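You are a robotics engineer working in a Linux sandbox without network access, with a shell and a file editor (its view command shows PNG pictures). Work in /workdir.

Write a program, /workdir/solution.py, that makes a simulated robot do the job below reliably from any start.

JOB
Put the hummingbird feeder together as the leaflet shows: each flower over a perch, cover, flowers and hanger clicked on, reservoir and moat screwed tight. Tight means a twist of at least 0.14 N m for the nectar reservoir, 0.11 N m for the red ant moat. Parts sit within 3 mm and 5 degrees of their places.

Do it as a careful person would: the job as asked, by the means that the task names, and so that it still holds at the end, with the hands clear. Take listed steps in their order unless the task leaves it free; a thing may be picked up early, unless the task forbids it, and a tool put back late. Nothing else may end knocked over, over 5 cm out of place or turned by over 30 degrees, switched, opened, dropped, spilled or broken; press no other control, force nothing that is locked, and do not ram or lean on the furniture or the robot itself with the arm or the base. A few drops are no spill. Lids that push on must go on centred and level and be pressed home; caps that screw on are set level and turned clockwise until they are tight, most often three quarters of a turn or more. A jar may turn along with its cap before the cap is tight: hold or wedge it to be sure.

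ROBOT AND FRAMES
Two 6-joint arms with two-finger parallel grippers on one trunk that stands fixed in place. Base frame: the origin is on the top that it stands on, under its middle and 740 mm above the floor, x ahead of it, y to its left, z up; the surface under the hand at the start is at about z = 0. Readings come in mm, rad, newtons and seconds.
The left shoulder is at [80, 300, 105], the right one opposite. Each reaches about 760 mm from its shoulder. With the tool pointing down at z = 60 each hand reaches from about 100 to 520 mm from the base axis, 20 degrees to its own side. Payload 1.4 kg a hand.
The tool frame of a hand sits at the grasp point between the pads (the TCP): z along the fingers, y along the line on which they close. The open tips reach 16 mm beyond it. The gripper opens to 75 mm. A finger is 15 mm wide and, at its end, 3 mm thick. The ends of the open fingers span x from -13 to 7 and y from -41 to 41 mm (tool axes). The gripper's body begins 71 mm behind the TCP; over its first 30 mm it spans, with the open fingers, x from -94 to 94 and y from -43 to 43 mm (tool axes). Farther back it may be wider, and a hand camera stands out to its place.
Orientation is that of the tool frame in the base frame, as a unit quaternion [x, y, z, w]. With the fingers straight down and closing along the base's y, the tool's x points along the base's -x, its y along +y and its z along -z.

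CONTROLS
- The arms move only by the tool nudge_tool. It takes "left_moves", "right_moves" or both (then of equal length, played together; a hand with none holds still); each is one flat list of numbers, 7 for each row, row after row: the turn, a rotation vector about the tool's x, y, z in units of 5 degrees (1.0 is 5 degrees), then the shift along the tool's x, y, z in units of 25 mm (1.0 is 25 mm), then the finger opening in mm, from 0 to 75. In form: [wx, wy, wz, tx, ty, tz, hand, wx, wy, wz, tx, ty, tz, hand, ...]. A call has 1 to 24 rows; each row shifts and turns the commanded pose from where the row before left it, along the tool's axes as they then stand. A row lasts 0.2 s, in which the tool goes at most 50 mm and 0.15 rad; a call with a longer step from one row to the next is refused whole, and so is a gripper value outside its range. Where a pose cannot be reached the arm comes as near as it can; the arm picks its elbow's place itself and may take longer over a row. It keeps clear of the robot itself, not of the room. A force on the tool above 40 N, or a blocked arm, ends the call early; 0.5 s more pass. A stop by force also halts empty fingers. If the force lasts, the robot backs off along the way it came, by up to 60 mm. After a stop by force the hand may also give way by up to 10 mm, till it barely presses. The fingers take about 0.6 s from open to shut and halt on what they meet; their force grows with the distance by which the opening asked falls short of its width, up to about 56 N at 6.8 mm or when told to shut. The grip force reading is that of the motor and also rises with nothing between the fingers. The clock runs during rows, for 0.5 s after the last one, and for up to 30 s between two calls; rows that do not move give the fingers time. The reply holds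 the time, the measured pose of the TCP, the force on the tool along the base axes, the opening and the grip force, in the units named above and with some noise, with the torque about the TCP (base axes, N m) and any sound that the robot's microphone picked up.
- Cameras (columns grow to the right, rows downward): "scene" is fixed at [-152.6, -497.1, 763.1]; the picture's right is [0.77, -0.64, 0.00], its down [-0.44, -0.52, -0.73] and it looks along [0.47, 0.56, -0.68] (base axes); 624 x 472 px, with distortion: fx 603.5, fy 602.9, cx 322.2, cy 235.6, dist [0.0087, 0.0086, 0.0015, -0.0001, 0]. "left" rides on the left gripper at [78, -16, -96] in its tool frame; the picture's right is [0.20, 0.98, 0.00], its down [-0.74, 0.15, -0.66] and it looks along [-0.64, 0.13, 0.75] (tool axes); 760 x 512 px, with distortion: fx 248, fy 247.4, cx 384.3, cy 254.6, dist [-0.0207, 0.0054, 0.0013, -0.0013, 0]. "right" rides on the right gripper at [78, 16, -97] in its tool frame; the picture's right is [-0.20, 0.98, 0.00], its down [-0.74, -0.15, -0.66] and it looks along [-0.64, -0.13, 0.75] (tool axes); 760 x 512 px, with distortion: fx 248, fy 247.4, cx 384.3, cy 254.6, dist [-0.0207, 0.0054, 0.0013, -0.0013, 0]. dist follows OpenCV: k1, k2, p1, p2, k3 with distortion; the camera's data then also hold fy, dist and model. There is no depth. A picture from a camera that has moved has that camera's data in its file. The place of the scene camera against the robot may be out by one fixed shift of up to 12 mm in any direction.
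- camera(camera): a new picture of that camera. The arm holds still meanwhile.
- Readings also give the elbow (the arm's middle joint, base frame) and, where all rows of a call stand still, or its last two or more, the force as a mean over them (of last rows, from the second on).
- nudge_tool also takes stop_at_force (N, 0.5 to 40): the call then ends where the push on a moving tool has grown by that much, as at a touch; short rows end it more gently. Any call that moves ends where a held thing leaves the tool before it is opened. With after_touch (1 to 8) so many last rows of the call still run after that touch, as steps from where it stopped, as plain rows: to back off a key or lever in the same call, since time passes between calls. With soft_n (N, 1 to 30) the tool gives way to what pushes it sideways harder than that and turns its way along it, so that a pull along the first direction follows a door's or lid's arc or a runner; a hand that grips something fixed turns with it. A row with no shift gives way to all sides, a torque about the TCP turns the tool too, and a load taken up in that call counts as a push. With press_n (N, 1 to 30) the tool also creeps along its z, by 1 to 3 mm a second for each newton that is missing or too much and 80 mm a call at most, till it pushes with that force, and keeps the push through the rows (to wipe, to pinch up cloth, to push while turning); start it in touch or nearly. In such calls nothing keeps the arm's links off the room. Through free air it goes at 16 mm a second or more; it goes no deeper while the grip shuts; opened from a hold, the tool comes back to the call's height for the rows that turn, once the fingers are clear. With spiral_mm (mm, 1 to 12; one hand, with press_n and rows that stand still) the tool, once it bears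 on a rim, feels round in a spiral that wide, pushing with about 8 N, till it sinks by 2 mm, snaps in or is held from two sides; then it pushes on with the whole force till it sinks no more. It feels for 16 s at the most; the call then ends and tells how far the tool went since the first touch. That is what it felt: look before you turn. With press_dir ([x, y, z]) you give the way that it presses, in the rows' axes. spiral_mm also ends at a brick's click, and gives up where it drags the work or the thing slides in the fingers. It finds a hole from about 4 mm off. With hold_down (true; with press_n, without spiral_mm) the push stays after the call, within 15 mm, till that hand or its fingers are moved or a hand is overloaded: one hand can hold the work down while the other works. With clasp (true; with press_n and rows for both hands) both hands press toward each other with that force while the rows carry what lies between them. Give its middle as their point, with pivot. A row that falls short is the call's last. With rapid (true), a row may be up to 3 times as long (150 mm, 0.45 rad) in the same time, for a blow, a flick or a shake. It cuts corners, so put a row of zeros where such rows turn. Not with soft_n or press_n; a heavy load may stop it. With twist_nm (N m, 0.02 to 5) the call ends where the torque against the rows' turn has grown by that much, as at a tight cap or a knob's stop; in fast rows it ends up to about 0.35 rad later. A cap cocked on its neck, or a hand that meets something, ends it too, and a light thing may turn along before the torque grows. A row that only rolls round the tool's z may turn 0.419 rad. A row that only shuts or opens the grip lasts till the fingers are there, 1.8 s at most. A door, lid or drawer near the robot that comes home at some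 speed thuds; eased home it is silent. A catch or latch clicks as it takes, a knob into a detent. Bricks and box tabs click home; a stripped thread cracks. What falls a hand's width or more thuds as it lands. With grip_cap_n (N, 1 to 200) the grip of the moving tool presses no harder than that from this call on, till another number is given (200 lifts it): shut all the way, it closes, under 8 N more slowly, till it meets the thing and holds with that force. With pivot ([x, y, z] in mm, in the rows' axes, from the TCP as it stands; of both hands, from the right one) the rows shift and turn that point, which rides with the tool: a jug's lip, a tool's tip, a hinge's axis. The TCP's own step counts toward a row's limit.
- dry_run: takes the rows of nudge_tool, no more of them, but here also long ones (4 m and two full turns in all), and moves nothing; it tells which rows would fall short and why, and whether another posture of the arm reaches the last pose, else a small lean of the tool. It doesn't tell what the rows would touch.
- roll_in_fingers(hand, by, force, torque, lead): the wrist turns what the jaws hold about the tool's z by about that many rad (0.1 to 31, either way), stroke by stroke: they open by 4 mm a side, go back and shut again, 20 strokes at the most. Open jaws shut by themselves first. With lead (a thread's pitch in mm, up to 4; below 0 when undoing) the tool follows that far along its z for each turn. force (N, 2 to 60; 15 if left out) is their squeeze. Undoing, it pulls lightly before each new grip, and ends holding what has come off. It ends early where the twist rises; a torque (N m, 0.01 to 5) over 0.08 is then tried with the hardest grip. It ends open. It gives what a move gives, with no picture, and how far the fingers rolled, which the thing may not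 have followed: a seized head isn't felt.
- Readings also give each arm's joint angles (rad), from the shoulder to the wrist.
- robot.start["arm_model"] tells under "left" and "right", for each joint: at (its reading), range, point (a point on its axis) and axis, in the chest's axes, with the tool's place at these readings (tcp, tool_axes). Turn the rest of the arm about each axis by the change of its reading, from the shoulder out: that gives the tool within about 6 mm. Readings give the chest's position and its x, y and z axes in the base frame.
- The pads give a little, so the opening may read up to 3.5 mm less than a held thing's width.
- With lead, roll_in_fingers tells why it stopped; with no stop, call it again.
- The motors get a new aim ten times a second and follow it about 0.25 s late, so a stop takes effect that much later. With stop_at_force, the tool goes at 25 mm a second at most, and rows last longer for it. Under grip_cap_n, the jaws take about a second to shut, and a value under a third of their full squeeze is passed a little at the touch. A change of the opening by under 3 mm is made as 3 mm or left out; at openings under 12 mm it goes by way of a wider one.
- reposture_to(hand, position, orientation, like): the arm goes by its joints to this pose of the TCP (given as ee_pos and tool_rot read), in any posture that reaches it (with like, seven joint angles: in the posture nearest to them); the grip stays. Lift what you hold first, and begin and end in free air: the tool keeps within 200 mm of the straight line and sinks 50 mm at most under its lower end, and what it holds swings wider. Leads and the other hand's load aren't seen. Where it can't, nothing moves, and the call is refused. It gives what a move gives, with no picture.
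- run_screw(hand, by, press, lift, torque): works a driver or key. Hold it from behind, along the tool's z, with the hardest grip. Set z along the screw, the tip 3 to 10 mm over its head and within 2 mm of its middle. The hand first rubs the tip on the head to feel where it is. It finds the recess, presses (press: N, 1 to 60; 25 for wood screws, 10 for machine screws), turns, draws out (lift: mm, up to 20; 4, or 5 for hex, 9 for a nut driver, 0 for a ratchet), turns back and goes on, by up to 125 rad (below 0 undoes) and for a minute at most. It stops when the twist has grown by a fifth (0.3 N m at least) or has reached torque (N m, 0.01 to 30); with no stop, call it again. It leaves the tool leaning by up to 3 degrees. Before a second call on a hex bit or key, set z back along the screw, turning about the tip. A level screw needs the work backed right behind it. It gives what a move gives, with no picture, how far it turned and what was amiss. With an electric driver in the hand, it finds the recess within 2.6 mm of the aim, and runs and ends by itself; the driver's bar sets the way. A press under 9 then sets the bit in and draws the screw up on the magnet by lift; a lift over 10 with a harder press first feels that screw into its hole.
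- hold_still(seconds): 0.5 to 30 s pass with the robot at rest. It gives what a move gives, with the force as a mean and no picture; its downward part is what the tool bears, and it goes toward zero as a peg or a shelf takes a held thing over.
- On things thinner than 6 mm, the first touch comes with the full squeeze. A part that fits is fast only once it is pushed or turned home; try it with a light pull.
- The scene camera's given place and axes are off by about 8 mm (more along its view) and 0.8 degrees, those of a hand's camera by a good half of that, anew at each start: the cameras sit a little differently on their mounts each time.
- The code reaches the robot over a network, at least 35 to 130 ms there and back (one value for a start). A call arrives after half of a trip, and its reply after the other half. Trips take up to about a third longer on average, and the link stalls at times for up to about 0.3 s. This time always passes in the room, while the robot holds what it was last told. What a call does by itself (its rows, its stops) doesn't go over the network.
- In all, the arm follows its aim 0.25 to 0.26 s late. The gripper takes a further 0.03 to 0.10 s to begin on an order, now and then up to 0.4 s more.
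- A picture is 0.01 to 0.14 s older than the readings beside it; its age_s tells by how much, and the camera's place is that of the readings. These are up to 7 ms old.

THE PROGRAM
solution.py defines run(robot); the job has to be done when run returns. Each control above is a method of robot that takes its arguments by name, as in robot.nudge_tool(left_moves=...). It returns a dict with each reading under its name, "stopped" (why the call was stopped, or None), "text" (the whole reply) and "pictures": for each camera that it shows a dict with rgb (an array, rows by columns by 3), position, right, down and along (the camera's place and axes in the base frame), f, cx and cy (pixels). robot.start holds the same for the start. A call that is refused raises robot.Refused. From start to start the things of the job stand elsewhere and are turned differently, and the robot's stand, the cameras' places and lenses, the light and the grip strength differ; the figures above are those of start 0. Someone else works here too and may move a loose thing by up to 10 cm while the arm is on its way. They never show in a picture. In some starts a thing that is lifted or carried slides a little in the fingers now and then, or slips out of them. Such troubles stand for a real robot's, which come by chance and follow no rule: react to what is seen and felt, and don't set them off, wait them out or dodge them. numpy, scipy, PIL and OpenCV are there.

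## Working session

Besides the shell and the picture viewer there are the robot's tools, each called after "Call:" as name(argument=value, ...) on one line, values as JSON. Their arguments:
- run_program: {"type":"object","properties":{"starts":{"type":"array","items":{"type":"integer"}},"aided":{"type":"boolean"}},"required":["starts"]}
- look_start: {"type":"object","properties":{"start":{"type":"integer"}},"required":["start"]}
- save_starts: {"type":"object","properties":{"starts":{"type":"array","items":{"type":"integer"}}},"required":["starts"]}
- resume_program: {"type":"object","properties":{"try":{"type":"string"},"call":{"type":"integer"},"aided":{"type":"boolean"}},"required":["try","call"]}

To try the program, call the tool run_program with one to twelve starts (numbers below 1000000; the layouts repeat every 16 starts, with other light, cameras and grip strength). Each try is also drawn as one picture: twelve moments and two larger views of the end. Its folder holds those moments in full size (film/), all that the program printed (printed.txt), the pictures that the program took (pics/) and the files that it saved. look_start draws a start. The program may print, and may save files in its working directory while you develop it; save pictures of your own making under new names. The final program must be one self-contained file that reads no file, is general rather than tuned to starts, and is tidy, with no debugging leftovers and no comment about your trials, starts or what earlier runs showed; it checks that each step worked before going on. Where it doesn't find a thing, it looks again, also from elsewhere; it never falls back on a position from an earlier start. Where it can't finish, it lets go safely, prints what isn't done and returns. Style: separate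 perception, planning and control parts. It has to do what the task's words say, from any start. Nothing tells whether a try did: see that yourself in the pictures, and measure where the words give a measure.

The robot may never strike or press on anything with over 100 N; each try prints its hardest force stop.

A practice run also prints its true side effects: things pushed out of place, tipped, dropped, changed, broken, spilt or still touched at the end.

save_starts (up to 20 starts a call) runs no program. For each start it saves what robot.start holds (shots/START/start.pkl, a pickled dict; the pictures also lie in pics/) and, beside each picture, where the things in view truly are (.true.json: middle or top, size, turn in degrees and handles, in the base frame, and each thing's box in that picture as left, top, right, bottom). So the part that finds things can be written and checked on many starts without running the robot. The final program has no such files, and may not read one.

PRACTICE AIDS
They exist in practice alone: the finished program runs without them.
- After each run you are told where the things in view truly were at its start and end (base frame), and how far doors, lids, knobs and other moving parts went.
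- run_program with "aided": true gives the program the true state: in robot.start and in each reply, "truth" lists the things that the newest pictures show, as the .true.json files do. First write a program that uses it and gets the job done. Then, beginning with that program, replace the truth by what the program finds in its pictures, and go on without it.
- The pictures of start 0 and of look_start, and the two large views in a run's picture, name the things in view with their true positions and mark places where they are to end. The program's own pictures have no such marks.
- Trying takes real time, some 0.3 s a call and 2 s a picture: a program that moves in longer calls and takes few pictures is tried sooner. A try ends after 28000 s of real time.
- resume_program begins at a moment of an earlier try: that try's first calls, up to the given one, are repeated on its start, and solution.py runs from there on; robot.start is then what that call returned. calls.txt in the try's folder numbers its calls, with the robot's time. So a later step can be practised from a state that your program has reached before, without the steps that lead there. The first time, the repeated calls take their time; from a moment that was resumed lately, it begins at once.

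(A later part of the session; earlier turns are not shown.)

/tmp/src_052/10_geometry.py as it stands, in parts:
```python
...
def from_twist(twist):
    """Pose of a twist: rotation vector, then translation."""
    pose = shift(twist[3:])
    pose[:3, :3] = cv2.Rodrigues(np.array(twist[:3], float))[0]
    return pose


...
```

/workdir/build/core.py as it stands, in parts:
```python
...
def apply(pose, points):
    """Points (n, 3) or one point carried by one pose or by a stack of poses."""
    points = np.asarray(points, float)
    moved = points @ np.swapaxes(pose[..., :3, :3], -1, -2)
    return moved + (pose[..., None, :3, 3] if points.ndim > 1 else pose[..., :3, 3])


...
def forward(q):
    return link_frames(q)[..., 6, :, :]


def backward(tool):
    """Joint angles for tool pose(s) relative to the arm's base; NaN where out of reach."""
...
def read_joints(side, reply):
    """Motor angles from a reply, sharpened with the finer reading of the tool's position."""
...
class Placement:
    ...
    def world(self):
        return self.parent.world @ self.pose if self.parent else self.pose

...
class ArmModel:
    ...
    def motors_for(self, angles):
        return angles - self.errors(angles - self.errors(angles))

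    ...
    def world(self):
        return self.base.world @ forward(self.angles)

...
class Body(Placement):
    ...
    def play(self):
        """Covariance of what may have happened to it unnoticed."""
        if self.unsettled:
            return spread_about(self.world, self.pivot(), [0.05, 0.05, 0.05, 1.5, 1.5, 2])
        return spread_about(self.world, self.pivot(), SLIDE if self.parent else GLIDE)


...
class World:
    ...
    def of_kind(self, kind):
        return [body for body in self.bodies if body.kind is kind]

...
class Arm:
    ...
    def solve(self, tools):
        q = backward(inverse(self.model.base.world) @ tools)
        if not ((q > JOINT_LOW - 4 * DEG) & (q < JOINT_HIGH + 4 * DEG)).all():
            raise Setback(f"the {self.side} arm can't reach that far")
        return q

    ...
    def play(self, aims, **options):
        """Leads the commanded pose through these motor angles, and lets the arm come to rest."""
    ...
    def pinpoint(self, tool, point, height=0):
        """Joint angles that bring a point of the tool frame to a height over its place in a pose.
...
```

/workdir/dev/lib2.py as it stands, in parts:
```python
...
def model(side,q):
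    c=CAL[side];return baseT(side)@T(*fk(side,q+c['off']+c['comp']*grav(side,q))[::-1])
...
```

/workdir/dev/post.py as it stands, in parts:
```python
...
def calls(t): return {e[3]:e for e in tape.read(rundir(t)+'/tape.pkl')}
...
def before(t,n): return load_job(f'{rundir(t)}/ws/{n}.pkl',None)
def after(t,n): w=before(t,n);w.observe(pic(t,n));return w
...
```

```bash
cd /workdir && dev/pp <<'E'
np.set_printoptions(precision=2,suppress=True,linewidth=220)
def show(t,side,ns):
    c=calls(t);prev=None;cum=np.zeros(6)
    for n in ns:
        e=c[n]
        if e[0]!='nudge_tool': continue
        q=read_joints(side,e[2])
        if side+'_moves' in e[1] and prev is not None:
            T=forward(prev)
            for r in np.array(e[1][side+'_moves']).reshape(-1,7): T=T@from_twist(r[:6]*ROW_UNITS)
            d=backward(T)-prev;cum+=d-(q-prev)
            print(n,'S' if 'soft_n' in e[1] else ' ','cmd',np.degrees(d),'did',np.degrees(q-prev),'cum',np.degrees(cum),(T-forward(prev))[:3,3],(forward(q)-forward(prev))[:3,3])
        prev=q
    print(np.degrees(q))
show('056_start56','left',list(range(101,113))+list(range(166,181)))
E
grep -n "def from_twist\|def to_twist" -A8 src/10_geometry.py
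```

```text
103 S cmd [ 0.34 -0.65  3.14 -4.54  0.01 -0.33] did [ 0.19 -0.17  2.92 -3.9  -0.01 -0.51] cum [ 0.15 -0.48  0.22 -0.64  0.02  0.19] [ 3.69 -1.6  -9.07] [  1.8   -0.39 -11.37]
105 S cmd [ 0.36 -0.15 -0.26  0.    0.    0.22] did [ 0.49 -0.13 -0.02 -0.12  0.01  0.  ] cum [ 0.02 -0.5  -0.02 -0.51  0.01  0.41] [2.78 0.16 2.14] [2.99 1.5  0.94]
107 S cmd [-0.05 -0.08 -0.21  0.    0.    0.25] did [-0.1  -0.07 -0.35 -0.09 -0.12 -0.  ] cum [ 0.07 -0.51  0.12 -0.42  0.13  0.66] [ 0.43 -1.36  1.46] [ 0.93 -2.15  2.18]
109 S cmd [-0.13  0.62  0.09 -0.   -0.    0.33] did [-0.03  0.04  0.57 -0.6   0.11  0.  ] cum [-0.02  0.07 -0.36  0.17  0.02  0.99] [-1.13  0.13 -4.5 ] [-0.7   0.08 -2.8 ]
110 S cmd [-0.13  0.66 -0.87  1.6  -0.01  0.01] did [-0.16  0.58 -1.    1.33  0.01 -0.  ] cum [ 0.    0.16 -0.23  0.44 -0.    1.  ] [-2.2   1.92 -0.77] [-1.4   0.14  0.44]
111 S cmd [ 0.15  0.38  0.69 -1.19  0.   -0.01] did [ 0.04  0.56  0.03 -0.13 -0.02  0.  ] cum [ 0.12 -0.02  0.43 -0.62  0.02  0.99] [ 1.38 -0.2  -5.41] [ 0.17  0.39 -3.83]
112 S cmd [-0.16  0.86 -0.51 -0.   -0.   -0.  ] did [-0.12  0.24  0.12 -0.11 -0.11 -0.  ] cum [ 0.07  0.61 -0.2  -0.51  0.13  0.98] [-0.02 -2.15 -3.48] [-0.58 -0.   -1.97]
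166   cmd [ 8.4  -7.11  7.55 -0.75  0.05 61.73] did [  34.18  -22.31   24.13   -1.51    0.93 -135.4 ] cum [-25.7   15.82 -16.77   0.25  -0.75 198.11] [29.31 17.03 11.81] [-21.92 180.82  19.91]
167   cmd [-9.14  5.63 -8.56  2.77 -0.27 38.63] did [-9.25  5.82 -8.72  2.82 -0.19 38.51] cum [-25.59  15.63 -16.61   0.2   -0.84 198.23] [  6.08 -21.35   8.82] [  5.99 -22.39   8.58]
168   cmd [-11.4    6.87 -10.16   3.16   0.68  47.77] did [-11.46   6.57  -9.67   2.89   0.09  47.6 ] cum [-25.52  15.93 -17.1    0.46  -0.25 198.4 ] [ 19.41 -53.24   6.36] [ 19.46 -51.54   6.27]
169   cmd [-13.14  12.07 -12.98   0.36  -0.07  32.73] did [-13.29  11.6  -12.52   0.63   0.23  33.  ] cum [-25.38  16.4  -17.56   0.19  -0.55 198.12] [  -3.51 -109.19  -18.48] [  -6.41 -107.91  -17.53]
171 S cmd [ 0.26 -0.61  3.08 -2.99  0.    0.01] did [ 0.22 -0.15  2.63 -2.25 -0.02  0.  ] cum [-25.34  15.94 -17.11  -0.55  -0.53 198.13] [ 0.37  2.8  -9.36] [ -0.46   3.77 -10.39]
173 S cmd [-0.07 -0.18  0.16 -0.77 -1.1   0.  ] did [-0.02 -0.15  0.26 -0.86 -0.23  0.  ] cum [-25.4   15.91 -17.2   -0.46  -1.4  198.13] [ 3.64 -0.85  1.35] [ 1.76 -1.84  0.02]
175 S cmd [ 0.16 -0.05 -0.47  0.    0.   -0.  ] did [-0.01 -0.25 -0.07 -0.38 -0.28 -0.  ] cum [-25.23  16.1  -17.6   -0.08  -1.12 198.13] [ 2.08 -1.33  2.36] [ 1.74 -1.48  2.15]
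177 S cmd [ 0.03  0.61  0.53 -0.01 -0.01  0.  ] did [ 0.09  0.17  0.52 -0.11  0.01 -0.  ] cum [-25.28  16.55 -17.59   0.02  -1.14 198.13] [-1.51  2.87 -6.3 ] [-0.76  2.32 -3.34]
178 S cmd [-0.1   0.82 -1.15  1.23 -0.01  1.17] did [-0.09  0.9  -1.12  0.78 -0.01  0.92] cum [-25.3   16.48 -17.62   0.47  -1.13 198.38] [-0.01 -0.86 -0.39] [ 0.81 -2.06 -1.06]
179 S cmd [-0.03  0.33  0.34  0.    0.   -1.16] did [-0.    0.31  0.13 -0.   -0.11 -0.11] cum [-25.33  16.5  -17.41   0.48  -1.01 197.33] [-1.91  2.23 -3.65] [-0.3   1.02 -2.49]
180 S cmd [-0.1   0.83 -0.59  0.01 -0.   -0.  ] did [-0.01  0.4  -0.23  0.11  0.   -0.11] cum [-25.42  16.93 -17.77   0.37  -1.02 197.44] [ 0.51 -2.17 -2.98] [ 0.02 -0.18 -1.69]
[-58.23  31.3   83.6   64.51  -1.61  77.29]
60:def from_twist(twist):
61-    """Pose of a twist: rotation vector, then translation."""
62-    pose = shift(twist[3:])
63-    pose[:3, :3] = cv2.Rodrigues(np.array(twist[:3], float))[0]
64-    return pose
65-
66-
67:def to_twist(pose):
68-    return np.r_[Rotation.from_matrix(pose[:3, :3]).as_rotvec(), pose[:3, 3]]
69-
70-
71-def adjoint(pose):
72-    """Matrix that carries a twist from the pose's own frame into the outer one."""
73-    rotation, result = pose[:3, :3], np.zeros((6, 6))
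74-    result[:3, :3] = result[3:, 3:] = rotation
75-    result[3:, :3] = np.cross(pose[:3, 3], rotation.T).T
```

```bash
cd /workdir && cat src/50_filter.py
```

```text
# ======================================================================================
# Perception: the filter that holds the places of arms, cameras and things together
# ======================================================================================


def variances(*deviations):
    return np.diag(np.concatenate([np.atleast_1d(values) for values in deviations]).astype(float) ** 2)


def spread_about(pose, pivot, deviations):
    """Covariance of a pose's own twist, from deviations about and along the axes of a pivot frame."""
    carry = adjoint(inverse(pose) @ pivot)
    return carry @ variances(deviations) @ carry.T


class Belief:
    """The joint uncertainty of all unknowns: a Kalman filter on small corrections."""

    def __init__(self):
        self.unknowns, self.cov = [], np.zeros((0, 0))

    def add(self, unknown, cov):
        unknown.belief, unknown.span = self, slice(len(self.cov), len(self.cov) + len(cov))
        self.unknowns.append(unknown)
        self.cov = np.pad(self.cov, (0, len(cov)))
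        self.loosen(unknown.span, cov)

    def loosen(self, span, cov, keep=1.0):
        self.cov[span] *= keep
        self.cov[:, span] *= keep
        self.cov[span, span] += cov

    def fuse(self, measure):
        """Takes in a measurement: a function that gives its whitened rows and its misfit."""
        total = np.zeros(len(self.cov))
        for _ in range(3):
            rows, misfit = measure()
            gain = np.linalg.solve(rows @ self.cov @ rows.T + np.eye(len(rows)), rows @ self.cov).T
            step = gain @ (misfit + rows @ total) - total
            total += step
            for unknown in self.unknowns:
                unknown.correct(step[unknown.span])
        kept = np.eye(len(self.cov)) - gain @ rows
        self.cov = kept @ self.cov @ kept.T + gain @ gain.T


def surprise(cov, misfit):
    """Negative log-likelihood of a misfit, but for a constant."""
    return 0.5 * (misfit @ np.linalg.solve(cov, misfit) + np.linalg.slogdet(cov)[1])


class Placement:
    """An uncertain pose, in the world or riding on a parent."""

    def __init__(self, belief, pose, cov, parent=None):
        self.pose, self.parent = pose, parent
        belief.add(self, cov)

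    @property
    def world(self):
        return self.parent.world @ self.pose if self.parent else self.pose

    def correct(self, step):
        self.pose = self.pose @ from_twist(step)

    def jacobian(self):
        """Its own twist for each correction of the unknowns."""
        rows = np.zeros((6, len(self.belief.cov)))
        rows[:, self.span] = np.eye(6)
        return rows + adjoint(inverse(self.pose)) @ self.parent.jacobian() if self.parent else rows

    def seen_from(self, other):
        """Its pose relative to another placement, and the jacobian of that."""
        pose = inverse(other.world) @ self.world
        return pose, self.jacobian() - adjoint(inverse(pose)) @ other.jacobian()


class Size:
    """By how much the things of a kind look larger than their model, and so nearer than they are."""

    def __init__(self, belief, kind):
        self.excess = 0.0
        belief.add(self, variances(0.002 + 0.15 / kind.shape.radius))

    def correct(self, step):
        self.excess += step[0]


class ArmModel:
    """Turns motor readings into the true place of an arm. Like a placement, it stands for the tool."""
    SLOP = np.array([0.06, 0.06, 0.08, 0.15, 0.15, 0.15]) * DEG

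    def __init__(self, belief, side, start):
        self.side, self.motors, self.width = side, read_joints(side, start), start[side + "_grip_width"]
        self.base = Placement(belief, nominal_base(side), variances([0.8 * DEG] * 3, [7, 7, 5]))
        self.offsets, self.slop = np.zeros(6), np.zeros(6)
        self.compliance = np.array([0.05, 0.05, 0.15, 0.6, 1.2, 1.2]) * DEG
        belief.add(self, variances(np.array([1.5, 1.5, 1.5, 2.5, 2.5, 3.5]) * DEG,
                                   np.array([0, 0.06, 0.15, 0.4, 0.6, 0]) * DEG, self.SLOP))
        self.slop_span = slice(self.span.stop - 6, self.span.stop)

    def correct(self, step):
        self.offsets, self.compliance, self.slop = (self.offsets, self.compliance, self.slop) + step.reshape(3, 6)

    def move_to(self, motors):
        """What the model leaves unexplained changes as the joints move."""
        keep = np.exp(-norm(motors - self.motors) / 0.6)
        self.belief.loosen(self.slop_span, variances(self.SLOP) * (1 - keep ** 2), keep)
        self.motors, self.slop = motors, self.slop * keep

    def errors(self, angles):
        return self.offsets + self.slop + self.compliance * gravity_torques(angles)

    def motors_for(self, angles):
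        return angles - self.errors(angles - self.errors(angles))

    @property
    def angles(self):
        return self.motors + self.errors(self.motors)

    @property
    def world(self):
        return self.base.world @ forward(self.angles)

    def jacobian(self):
        frames = link_frames(self.angles)
        to_tool = adjoint(inverse(frames[6]))
        rows, twists = to_tool @ self.base.jacobian(), to_tool @ joint_twists(frames)
        rows[:, self.span] = np.c_[twists, twists * gravity_torques(self.motors), twists]
        return rows

    def spheres(self, angles=None, fingers=False):
        """Spheres over the links and the hand, as the arm stands or at other angles."""
        frames = self.base.world @ link_frames(self.angles if angles is None else angles)
        hand = hand_spheres(self.side, round(self.width))[0 if fingers else FINGER_SPHERES:]
        return np.r_[np.c_[link_spheres(frames)], np.c_[apply(frames[6], hand[:, :3]), hand[:, 3]]]


SUPPORTED, CONVINCING = 0.62, 0.7  # shares of a silhouette that lie on edges
# Colours in Lab, for the step to expect across an edge.
LAB = {RED: (45, 55, 35), PINK: (70, 14, 4), YELLOW: (80, -10, 70), GREEN: (45, -32, 22), WHITE: (90, 0, 1),
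       BLACK: (15, 0, 0), TAN: (62, 8, 28), CREAM: (80, 1, 5), None: (62, 0, -1)}


def contrast(inside, outside):
    """The direction of the colour step across an edge. The faint edges of clear plastic count for more."""
    step = np.subtract(LAB[outside], LAB[inside]) * [0.3, 1, 1]
    return step / norm(step) * (2.5 if inside == PINK else 1) if norm(step) > 3 else np.zeros(3)


@dataclass
class Fit:
    """Poses of some solids in the camera frame, measured on their outlines."""
    poses: list
    rows: np.ndarray      # whitened weights on the stacked twists of the poses
    offsets: np.ndarray   # what is left of the whitened misfit at these poses
    support: np.ndarray   # for each solid, the share of its silhouette that lies on edges
    detail: np.ndarray    # the same for all its edges, inner ones included
    extent: np.ndarray    # the number of points on its silhouette

    @property
    def overall(self):
        return np.average(self.support, weights=self.extent + 1)


def visible_outline(view, solids, index, kinds):
    """A solid's outline clear of the arms, and the colour step to expect across each point."""
    outline = trace(view.picture, solids, index)
    points = apply(solids[index][1], outline.points)
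    outline = outline[sphere_depths(points[:, :2] / points[:, 2:], *view.spheres) > points[:, 2]]
    if kinds[index] is None:
        outline = outline[outline.behind < 0]
    colours = kinds[index].colour_at(outline.points) if kinds[index] else np.full(len(outline), BLACK)
    beyond = [kind.colours[len(kind.colours) // 2] if kind else BLACK for kind in kinds] + [None]
    steps = {(colour, other): contrast(colour, beyond[other]) * (other != index)
             for colour, other in set(zip(colours, outline.behind))}
    return outline, np.array([steps[pair] for pair in zip(colours, outline.behind)]).reshape(-1, 3)


def edge_equations(picture, pose, outline, contrasts, reach):
    """Normal equations for the twist that lays an outline on the edges, and which points lie there."""
    points = apply(pose, outline.points)
    scale = picture.focal[0] / np.median(points[:, Z])
    offsets, strengths = find_edges(picture, picture.pixels(points), outline.normals, contrasts, reach)
    outer = contrasts.any(1)
    weights = ramp(strengths, 1, 7) / (1 + (offsets / max(reach / 3, 0.6)) ** 2) * np.where(outer, 1, 0.6)
    weights *= min(0.35, 40 / len(outline)) / (0.4 ** 2 + (0.15 * scale) ** 2)
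    rows = np.c_[edge_jacobian(picture, pose, outline), outer, offsets]
    normal = rows.T @ (rows * weights[:, None])
    normal -= np.outer(normal[6], normal[6]) / (normal[6, 6] + 0.35 ** -2)
    return normal[:6, :6], normal[:6, 7], (abs(offsets) < 1 + 0.3 * scale) & (strengths > 2)


def fit_outlines(view, solids, kinds, indices, prior, reach):
    """Fits some of the solids to the picture's edges, under a prior covariance on their stacked twists."""
    solids, starts, size = list(solids), [solids[index][1] for index in indices], 6 * len(indices)
    twists, (support, detail, extent) = np.zeros(size), np.zeros((3, len(indices)))
    reaches = np.r_[reach, np.round(np.geomspace(reach, 2, 5))]
    for step, reach in enumerate(reaches):
        for index, start, twist in zip(indices, starts, twists.reshape(-1, 6)):
            solids[index] = solids[index][0], start @ from_twist(twist)
        if step % 4 == 0:
            outlines = [visible_outline(view, solids, index, kinds) for index in indices]
        information, pull = np.zeros((size, size)), np.zeros(size)
        for k, (index, (outline, contrasts)) in enumerate(zip(indices, outlines)):
            if len(outline) >= 12:
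                own = slice(6 * k, 6 * k + 6)
                information[own, own], pull[own], on_edge = edge_equations(
                    view.picture, solids[index][1], outline, contrasts, reach)
                outer = contrasts.any(1)
                detail[k], extent[k] = on_edge.mean(), outer.sum()
                support[k] = (on_edge[outer].sum() + 3 * detail[k]) / (extent[k] + 3)
        twists = prior @ np.linalg.solve(np.eye(size) + information @ prior, pull + information @ twists)
    rows, offsets = np.zeros((size, size)), np.zeros(size)
    for k, index in enumerate(indices):
        (shape, pose), own = solids[index], slice(6 * k, 6 * k + 6)
        sight = apply(pose, shape.middle) @ pose[:3, :3]
        blur = 0.1 + 0.002 * shape.radius + 0.25 * norm(sight) / view.picture.focal[0]
        floor = spread_about(np.eye(4), shift(shape.middle), [blur / shape.radius + 0.002] * 3 + [blur] * 3)
        floor[3:, 3:] += np.outer(sight, sight) * (0.6 * blur / shape.radius) ** 2
        limited = np.linalg.solve(np.eye(6) + information[own, own] @ floor, np.c_[information[own, own], pull[own]])
        values, vectors = np.linalg.eigh((limited[:, :6] + limited[:, :6].T) / 2)
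        roots = np.sqrt(values.clip(1e-9)) * (support[k] > SUPPORTED)
        rows[own, own], offsets[own] = roots[:, None] * vectors.T, vectors.T @ limited[:, 6] * roots / values.clip(1e-9)
    return Fit([solids[index][1] for index in indices], rows, offsets, support, detail, extent)
```

```bash
cd /workdir && dev/pp <<'E'
np.set_printoptions(precision=2,suppress=True,linewidth=220)
t='056_start56'
w=after(t,106);m=w.arms['left'];print(np.degrees(m.offsets),np.degrees(m.compliance),np.degrees(m.slop),np.degrees(m.angles),np.degrees(m.motors_for(m.angles)-m.motors))
print(np.degrees(JOINT_LOW),np.degrees(JOINT_HIGH))
B=w.of_kind(BAFFLE)[0];print(B.world,w.feeder.world,B.pose,sep='\n')
print(np.degrees(m.motors))
E
```

```text
[ 0.43 -0.06  0.01  0.67  1.27 -1.59] [ 0.05  0.05 -0.01  0.67  1.04  1.2 ] [-0.21  0.06  0.09  0.12  0.4  -0.08] [-57.2   27.74  88.52  63.06  -0.14  91.99] [ 0.  0. -0.  0.  0.  0.]
[-147.82  -87.95    2.01  -87.95  -87.95 -117.97] [147.82 117.97 174.98  87.95  87.95 117.97]
[[ -0.97  -0.25  -0.   305.75]
 [  0.25  -0.97   0.02  -7.83]
 [ -0.01   0.01   1.    25.78]
 [  0.     0.     0.     1.  ]]
[[  0.7   -0.71   0.   300.55]
 [  0.71   0.7   -0.   -10.55]
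 [ -0.     0.     1.     0.  ]
 [  0.     0.     0.     1.  ]]
[[-0.7  -0.71  0.02 -1.85]
 [-0.71  0.7   0.    0.12]
 [-0.01 -0.01 -1.   19.23]
 [ 0.    0.    0.    1.  ]]
[-57.42  27.29  88.47  62.23  -1.82  93.65]
```

```bash
cd /workdir && sed -n 1,110p src/10_geometry.py; dev/pp <<'E'
np.set_printoptions(precision=2,suppress=True,linewidth=220)
t='056_start56'
o=lambda P:abs(P[:3,:3].T@P[:3,:3]-np.eye(3)).max()
c=calls(t)
for n in [n for n in sorted(c) if c[n][0]=='camera'][::12]:
    w=before(t,n);print(n,' '.join(f'{b.kind.name[:3]}{o(b.pose):.0e}' for b in w.bodies),[f'{o(m.base.pose):.0e}' for m in w.arms.values()])
E
```

```text
# ======================================================================================
# Models: geometry
# ======================================================================================

DEG = np.pi / 180
X, Y, Z = 0, 1, 2
UP = np.array([0.0, 0.0, 1.0])


def norm(v):
    return np.linalg.norm(v, axis=-1)


def wrap(angle, period=2 * np.pi):
    return (angle + period / 2) % period - period / 2


def shift(offset):
    """Translation(s) as 4x4 pose(s)."""
    offset = np.asarray(offset, float)
    pose = np.tile(np.eye(4), offset.shape[:-1] + (1, 1))
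    pose[..., :offset.shape[-1], 3] = offset
    return pose


def spin(angle, axis=Z):
    """Rotation(s) about a coordinate axis as 4x4 pose(s)."""
    pose = np.tile(np.eye(4), np.shape(angle) + (1, 1))
    i, j = (axis + 1) % 3, (axis + 2) % 3
    pose[..., i, i] = pose[..., j, j] = np.cos(angle)
    pose[..., j, i] = np.sin(angle)
    pose[..., i, j] = -pose[..., j, i]
    return pose


def raised(pose, height):
    return shift(np.multiply.outer(height, UP)) @ pose


def turned(pose, angle, centre):
    """The pose turned about the vertical through a point."""
    return shift(centre) @ spin(angle) @ shift(-centre) @ pose


def inverse(pose):
    result = np.zeros_like(pose)
    result[..., :3, :3] = np.swapaxes(pose[..., :3, :3], -1, -2)
    result[..., :3, 3] = -(result[..., :3, :3] @ pose[..., :3, 3:])[..., 0]
    result[..., 3, 3] = 1
    return result


def apply(pose, points):
    """Points (n, 3) or one point carried by one pose or by a stack of poses."""
    points = np.asarray(points, float)
    moved = points @ np.swapaxes(pose[..., :3, :3], -1, -2)
    return moved + (pose[..., None, :3, 3] if points.ndim > 1 else pose[..., :3, 3])


def from_twist(twist):
    """Pose of a twist: rotation vector, then translation."""
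    pose = shift(twist[3:])
    pose[:3, :3] = cv2.Rodrigues(np.array(twist[:3], float))[0]
    return pose


def to_twist(pose):
    return np.r_[Rotation.from_matrix(pose[:3, :3]).as_rotvec(), pose[:3, 3]]


def adjoint(pose):
    """Matrix that carries a twist from the pose's own frame into the outer one."""
    rotation, result = pose[:3, :3], np.zeros((6, 6))
    result[:3, :3] = result[3:, 3:] = rotation
    result[3:, :3] = np.cross(pose[:3, 3], rotation.T).T
    return result


def between(start, end, share):
    return start @ from_twist(to_twist(inverse(start) @ end) * share)


def alike(a, b, distance, angle):
    """Whether two poses differ by less than a distance and an angle."""
    twist = to_twist(inverse(a) @ b)
    return norm(twist[3:]) < distance and norm(twist[:3]) < angle


def heading(rotation):
    """Angle of the turn about the vertical that comes nearest to a rotation."""
    return np.arctan2(rotation[..., 1, 0] - rotation[..., 0, 1], rotation[..., 0, 0] + rotation[..., 1, 1])


def angle_between(a, b):
    return np.arccos(np.clip((a * b).sum(-1) / (norm(a) * norm(b)), -1, 1))


def tool_down(yaw, pitch):
    """Tool orientation: fingers down, swung forward by pitch, facing along yaw."""
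    return spin(yaw) @ spin(np.pi - np.asarray(pitch), Y)


def lattice(*axes):
    """All combinations of the values on the axes, one per row."""
    return np.stack(np.meshgrid(*axes, indexing="ij"), -1).reshape(-1, len(axes)).astype(float)


def circle(count, radius=1.0):
    angles = np.arange(count) * 2 * np.pi / count
    return np.c_[np.cos(angles), np.sin(angles)] * np.reshape(radius, (-1, 1))
2 lea4e-16 moa6e-16 dry4e-16 res1e-16 flo0e+00 flo7e-16 flo0e+00 flo2e-16 per5e-18 cov0e+00 per7e-16 bas4e-16 per4e-16 per1e-15 baf4e-16 han6e-16 ['9e-16', '9e-16']
27 lea2e-15 moa2e-15 dry3e-16 res9e-16 flo7e-16 flo2e-15 flo9e-16 flo7e-16 per1e-15 cov4e-16 per1e-15 bas1e-15 per1e-15 per1e-15 baf1e-15 han1e-15 ['1e-15', '1e-15']
82 lea2e-15 moa2e-15 dry1e-15 flo1e-15 flo3e-15 flo4e-16 flo8e-16 per6e-15 cov6e-16 per2e-15 bas1e-14 per3e-15 per7e-16 baf2e-15 han1e-15 res1e-14 ['3e-15', '2e-15']
121 lea1e-15 moa2e-15 dry2e-15 flo2e-15 flo3e-15 flo2e-15 flo2e-15 per6e-15 cov9e-16 per1e-15 bas2e-14 per3e-15 per1e-15 baf1e-14 han2e-15 res1e-14 ['3e-15', '1e-15']
165 lea2e-15 moa3e-15 dry2e-15 flo1e-15 flo4e-15 flo2e-15 flo2e-15 per6e-15 cov1e-15 per1e-16 bas2e-14 per2e-15 per1e-15 baf3e-14 han2e-15 res1e-14 ['3e-15', '8e-16']
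195 lea1e-15 moa2e-15 dry2e-15 flo4e-15 flo3e-15 flo3e-15 per6e-15 cov1e-15 bas2e-14 per1e-15 baf3e-14 han2e-15 res1e-14 flo1e-16 ['2e-15', '2e-15']
245 lea2e-15 moa2e-15 dry2e-15 flo4e-15 flo5e-15 per6e-15 cov1e-15 bas2e-14 per2e-15 baf7e-14 han9e-16 res2e-14 flo6e-16 flo7e-16 ['2e-15', '3e-15']
295 lea9e-16 moa3e-15 dry2e-15 flo4e-15 flo4e-15 per6e-15 cov8e-15 bas2e-14 per1e-15 baf4e-14 han1e-15 res1e-14 flo4e-16 flo7e-16 per1e-16 ['2e-15', '4e-15']
334 lea1e-15 moa2e-15 dry2e-15 flo6e-15 flo4e-15 per1e-14 cov4e-14 bas2e-14 per2e-15 baf4e-14 han1e-15 res1e-14 flo2e-15 per2e-16 flo2e-15 per4e-16 ['3e-15', '2e-15']
375 lea1e-15 moa3e-15 dry2e-15 flo5e-15 flo3e-15 per4e-14 cov4e-14 bas2e-14 per1e-14 baf4e-14 han1e-15 res1e-14 flo3e-15 per1e-15 flo2e-15 per7e-16 ['2e-15', '3e-15']
403 lea2e-15 moa3e-15 dry2e-15 flo5e-15 flo3e-15 per4e-14 cov4e-14 bas2e-14 per9e-15 baf4e-14 han2e-15 res1e-14 flo4e-15 per1e-15 flo2e-15 per7e-16 per0e+00 ['3e-15', '4e-15']
463 lea2e-15 moa3e-15 dry2e-15 flo5e-15 flo4e-15 per4e-14 cov4e-14 bas5e-14 per1e-13 baf4e-14 han3e-15 res1e-14 flo5e-15 per7e-16 flo3e-15 per1e-15 ['4e-15', '5e-15']
507 lea2e-15 moa4e-15 dry2e-15 flo5e-15 flo4e-15 per4e-14 cov4e-14 bas5e-14 per1e-13 baf4e-14 han4e-15 res1e-14 flo5e-15 per2e-15 flo3e-15 per3e-14 ['4e-15', '6e-15']
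545 lea1e-15 moa5e-15 dry3e-15 flo5e-15 flo3e-15 per4e-14 cov4e-14 bas5e-14 per1e-13 baf4e-14 han4e-15 res1e-14 flo4e-15 per1e-15 flo3e-15 per6e-14 ['4e-15', '6e-15']
601 lea2e-15 moa6e-15 dry3e-15 flo4e-15 flo3e-15 per4e-14 cov4e-14 bas5e-14 per1e-13 baf4e-14 han5e-15 res1e-14 flo5e-15 per3e-14 flo3e-15 per1e-13 ['4e-15', '6e-15']
662 lea3e-15 moa6e-15 dry4e-15 flo5e-15 flo2e-13 per4e-14 cov4e-14 bas5e-14 per1e-13 baf4e-14 han5e-15 res2e-14 flo6e-15 per1e-13 flo1e-14 per1e-13 ['3e-15', '6e-15']
729 lea3e-15 moa5e-15 dry3e-15 flo2e-13 flo2e-13 per4e-14 cov4e-14 bas5e-14 per1e-13 baf4e-14 han5e-15 res2e-14 flo2e-13 per1e-13 flo2e-13 per1e-13 ['3e-15', '6e-15']
816 lea3e-15 moa4e-15 dry5e-15 flo2e-13 flo2e-13 per4e-14 cov4e-14 bas6e-14 per1e-13 baf4e-14 han5e-15 res1e-12 flo2e-13 per1e-13 flo2e-13 per1e-13 ['3e-15', '7e-15']
883 lea3e-15 moa4e-12 dry6e-15 flo2e-13 flo2e-13 per4e-14 cov4e-14 bas2e-13 per1e-13 baf4e-14 han6e-15 res4e-13 flo2e-13 per1e-13 flo2e-13 per1e-13 ['3e-15', '7e-15']
983 lea2e-15 moa3e-11 dry8e-15 flo2e-13 flo2e-13 per3e-14 cov4e-14 bas4e-11 per1e-13 baf4e-14 han3e-14 res4e-13 flo2e-13 per1e-13 flo2e-13 per1e-13 ['3e-15', '6e-15']
1033 lea9e-16 moa3e-11 dry7e-15 flo2e-13 flo2e-13 per8e-11 cov4e-14 bas4e-11 per8e-11 baf4e-14 han1e-10 res4e-13 flo2e-13 per8e-11 flo2e-13 per8e-11 ['4e-15', '7e-15']
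```

```bash
cd /workdir && dev/pp <<'E'
np.set_printoptions(precision=2,suppress=True,linewidth=220)
t='056_start56'
h=Arm.hover
def hover(self,tool,point,height=0):
    if self.held:
        q=self.pinpoint(tool,point,height)
        print('target',apply(tool,point),'pin',apply(self.model.base.world@forward(q),point),'now',apply(self.tool,point),'feeder',self.world.feeder.world[:3,3],np.degrees(self.solve(tool)),np.degrees(q))
    return h(self,tool,point,height)
Arm.hover=hover
job=play(t,112)
E
```

```text
target [300.65 -10.6   19.81] pin [300.65 -10.6   26.81] now [302.33  -7.75  36.95] feeder [300.65 -10.6    0.01] [-58.3   28.66  88.51  63.    -0.53  91.38] [-58.17  27.34  88.83  63.    -0.27  91.38]
target [300.58 -10.56  19.8 ] pin [300.58 -10.56  26.8 ] now [303.44  -8.78  24.96] feeder [300.58 -10.56   0.  ] [-58.24  28.67  88.52  62.96  -0.49  91.44] [-58.08  27.45  88.68  63.12  -0.18  91.44]
target [300.55 -10.55  19.8 ] pin [300.55 -10.55  26.8 ] now [305.75  -7.83  25.78] feeder [300.55 -10.55   0.  ] [-58.22  28.68  88.53  62.94  -0.48  91.46] [-58.05  27.43  88.73  63.06  -0.14  91.46]
target [300.56 -10.51  19.8 ] pin [300.56 -10.51  24.8 ] now [307.6   -9.35  27.98] feeder [300.55 -10.5    0.  ] [-58.21  28.68  88.52  62.96  -0.45  91.46] [-58.16  27.8   88.67  63.04  -0.35  91.46]
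target [300.56 -10.51  19.8 ] pin [300.56 -10.51  22.8 ] now [302.15 -11.45  24.84] feeder [300.55 -10.5    0.  ] [-58.21  28.68  88.52  62.96  -0.45  91.46] [-58.19  28.16  88.61  62.96  -0.4   91.15]
target [300.56 -10.51  19.8 ] pin [300.56 -10.51  21.3 ] now [300.71 -11.08  25.38] feeder [300.55 -10.5    0.  ] [-58.21  28.68  88.52  62.96  -0.45  91.46] [-58.19  28.43  88.54  62.96  -0.4   91.15]
```

```bash
cd /workdir && dev/pp <<'E'
np.set_printoptions(precision=2,suppress=True,linewidth=220)
t='056_start56'
h=Arm.play
def pl(self,aims,**o):
    if self.held and G['proxy'].n>100:
        m=self.model
        print(G['proxy'].n,'motors',np.degrees(m.motors),'aim-m',np.degrees(self.aim-m.motors),'new-m',np.degrees(aims[-1]-m.motors),'err',np.degrees(m.angles-m.motors))
    return h(self,aims,**o)
Arm.play=pl
job=play(t,112)
c=calls(t)
for n in (103,105,107): print(np.array(c[n][1]['left_moves']).reshape(-1,7))
E
```

```text
102 motors [-58.11  27.54  85.61  66.31  -1.82  94.15] aim-m [-0.86 -0.04  0.22  0.07 -0.47 -1.11] new-m [-0.52 -0.71  3.38 -4.48 -0.47 -1.41] err [ 0.38  0.37  0.    0.77  1.55 -1.7 ]
104 motors [-57.87  27.37  88.58  62.31  -1.86  93.68] aim-m [-0.91 -0.32  0.49 -0.58 -0.43 -1.15] new-m [-0.56 -0.48  0.24 -0.58 -0.43 -0.93] err [ 0.27  0.42  0.03  0.81  1.68 -1.66]
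106 motors [-57.42  27.29  88.47  62.23  -1.82  93.65] aim-m [-0.87 -0.37  0.58 -0.61 -0.46 -1.13] new-m [-0.92 -0.45  0.37 -0.61 -0.46 -0.88] err [ 0.22  0.45  0.05  0.83  1.68 -1.67]
108 motors [-57.49  27.23  88.06  62.22  -1.87  93.68] aim-m [-0.9  -0.38  0.63 -0.7  -0.41 -1.16] new-m [-1.03  0.24  0.72 -0.7  -0.41 -0.83] err [ 0.29  0.47  0.05  0.82  1.52 -1.74]
109 motors [-58.36  27.03  89.11  61.3   -1.91  92.88] aim-m [-0.07  0.14  0.16 -0.37 -0.37 -0.35] new-m [-0.2   0.81 -0.71  1.23 -0.37 -0.35] err [ 0.3   0.46  0.05  0.82  1.51 -1.73]
110 motors [-58.51  27.6   88.11  62.62  -1.9   92.88] aim-m [-0.07  0.14 -0.16  0.37 -0.38 -0.35] new-m [ 0.09  0.51  0.54 -0.83 -0.38 -0.35] err [ 0.3   0.46  0.04  0.8   1.5  -1.72]
111 motors [-58.47  28.16  88.15  62.49  -1.92  92.88] aim-m [ 0.05  0.14  0.16 -0.37 -0.36 -0.35] new-m [-0.11  1.01 -0.36 -0.37 -0.36 -0.35] err [ 0.31  0.46  0.04  0.79  1.5  -1.72]
112 motors [-58.59  28.4   88.27  62.38  -2.03  92.88] aim-m [ 0.01  0.77 -0.48 -0.26 -0.25 -0.35] new-m [ 0.01 -0.24 -0.47  0.78 -0.25 -0.35] err [ 0.31  0.46  0.04  0.78  1.5  -1.72]
[[-0.21  0.01 -0.06  0.18  0.09  0.1   0.  ]
 [-0.1   0.   -0.04 -0.05  0.01  0.13  0.  ]
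 [-0.1   0.   -0.04 -0.05  0.01  0.13  0.  ]
 [ 0.    0.    0.    0.    0.    0.    0.  ]
 [ 0.    0.    0.    0.    0.    0.    0.  ]]
[[-0.08  0.01 -0.03  0.1   0.05 -0.08  0.  ]
 [ 0.    0.    0.    0.    0.    0.    0.  ]
 [ 0.    0.    0.    0.    0.    0.    0.  ]]
[[-0.04  0.01  0.03  0.11  0.06 -0.03  0.  ]
 [-0.01 -0.    0.03 -0.12 -0.   -0.03  0.  ]
 [ 0.    0.    0.    0.    0.    0.    0.  ]
 [ 0.    0.    0.    0.    0.    0.    0.  ]]
```

```bash
cd /workdir && dev/pp <<'E'
t='056_start56'
c=calls(t)
for n in list(range(84,113)):
    if c[n][0]=='nudge_tool': r=c[n][2];print(n,[k for k in c[n][1]],r['left_wrist_force'],r.get('left_mean force'),r['left_ee_pos'],r['left_grip_width'],r['stopped'])
print(c[103][2]['text'])
E
```

```text
85 ['left_moves', 'soft_n'] [-0.6, 1.0, -2.1] [-0.22, 0.6, -1.94] [301.6, -13.0, 26.9] 9.2 None
86 ['left_moves', 'soft_n'] [0.0, 0.6, -0.7] [0.04, 0.13, -0.86] [303.7, -12.4, 24.2] 9.2 None
87 ['left_moves', 'soft_n'] [3.2, -1.2, 7.1] [2.57, -1.31, 7.18] [301.7, -13.7, 23.6] 9.2 None
88 ['left_moves', 'soft_n'] [-0.6, 0.2, 2.4] [-1.42, 0.98, 1.3] [302.9, -13.3, 23.7] 9.2 None
89 ['left_moves'] [-2.5, 2.7, -0.3] [-1.2, 1.64, 0.19] [304.4, -15.3, 23.8] 32.2 None
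90 ['left_moves', 'soft_n'] [0.4, -1.5, -1.8] [0.51, -0.61, -1.05] [305.8, -14.6, 67.1] 32.2 None
92 ['left_moves'] [3.4, 0.9, 0.8] [2.21, 0.78, -0.24] [382.0, 427.2, 51.9] 40.2 None
94 ['left_moves', 'soft_n'] [-0.8, -0.1, -0.1] [-0.92, -0.38, 1.08] [380.9, 427.5, 22.2] 40.2 None
95 ['left_moves', 'soft_n'] [0.5, 0.5, 0.3] [-0.57, -0.28, 0.45] [382.9, 428.1, 21.2] 40.2 None
96 ['left_moves', 'soft_n'] [2.6, 0.4, -1.2] [2.5, 1.02, 0.09] [379.3, 427.2, 19.1] 40.2 None
97 ['left_moves', 'grip_cap_n'] [0.7, 0.5, 0.4] [1.5, 0.62, -0.15] [379.6, 426.7, 19.1] 20.8 None
98 ['left_moves', 'soft_n'] [0.6, -0.5, -2.0] [0.43, -0.07, -1.73] [381.8, 428.1, 52.0] 20.8 None
100 ['left_moves'] [1.7, -0.5, -0.4] [2.85, -0.36, 0.38] [399.0, 252.8, 71.8] 20.8 None
101 ['left_moves'] [-1.1, 2.8, -0.6] [-1.54, 2.57, -0.67] [306.5, -12.9, 58.9] 20.8 None
103 ['left_moves', 'soft_n'] [1.6, -3.1, -0.2] [1.36, -2.47, -0.16] [308.4, -13.3, 47.5] 20.8 None
105 ['left_moves', 'soft_n'] [1.1, -0.5, -1.1] [0.43, -1.13, -0.81] [311.3, -11.9, 48.5] 20.8 None
107 ['left_moves', 'soft_n'] [1.2, -1.9, -0.5] [1.44, -2.35, -0.36] [312.2, -13.9, 50.5] 20.8 None
109 ['left_moves', 'soft_n'] [0.9, -2.1, 1.0] [1.47, -1.64, 0.33] [311.7, -13.9, 47.5] 20.8 None
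110 ['left_moves', 'soft_n'] [-0.3, 1.6, -0.2] [-1.02, 2.18, -0.43] [310.1, -13.8, 48.2] 20.8 None
111 ['left_moves', 'soft_n'] [0.1, 0.4, 0.4] [-0.2, 0.58, 0.78] [310.5, -13.4, 44.4] 20.8 None
112 ['left_moves', 'soft_n'] [-1.8, 0.8, 4.4] [-0.75, 1.51, 4.79] [309.9, -13.4, 42.4] 20.8 None
clock: 245.6
left_ee_pos: [308.4, -13.3, 47.5]
left_tool_rot: [0.969, 0.246, 0.021, 0.01]
left_wrist_force: [1.6, -3.1, -0.2]
left_mean force: [1.36, -2.47, -0.16]
left_wrist_torque: [0.03, 0.04, -0.02]
left_grip_width: 20.8
left_grasp_force: 34.4
left_joint angles: [1.025, 0.475, 0.0, 1.552, 1.084, 1.604, -1.621]
left_elbow: [133.0, 180.1, 340.0]
right_ee_pos: [267.1, -307.0, 185.7]
right_tool_rot: [-0.003, 0.99, -0.022, 0.137]
right_wrist_force: [0.5, -0.2, -0.2]
right_mean force: [0.11, -0.21, 0.05]
right_wrist_torque: [0.01, 0.01, 0.03]
right_grip_width: 31.8
right_grasp_force: 0.1
right_joint angles: [0.002, -0.298, 0.0, 1.824, 1.342, 1.614, -0.009]
right_elbow: [1.9, -300.0, 357.0]
left joints allow a turn about the tool's z of: [0.349, -3.84]
chest position: [0.1, 0.0, 105.0]
chest axes: [[1.0, 0.0, 0.0], [0.0, 1.0, 0.0], [0.0, 0.0, 1.0]]
```

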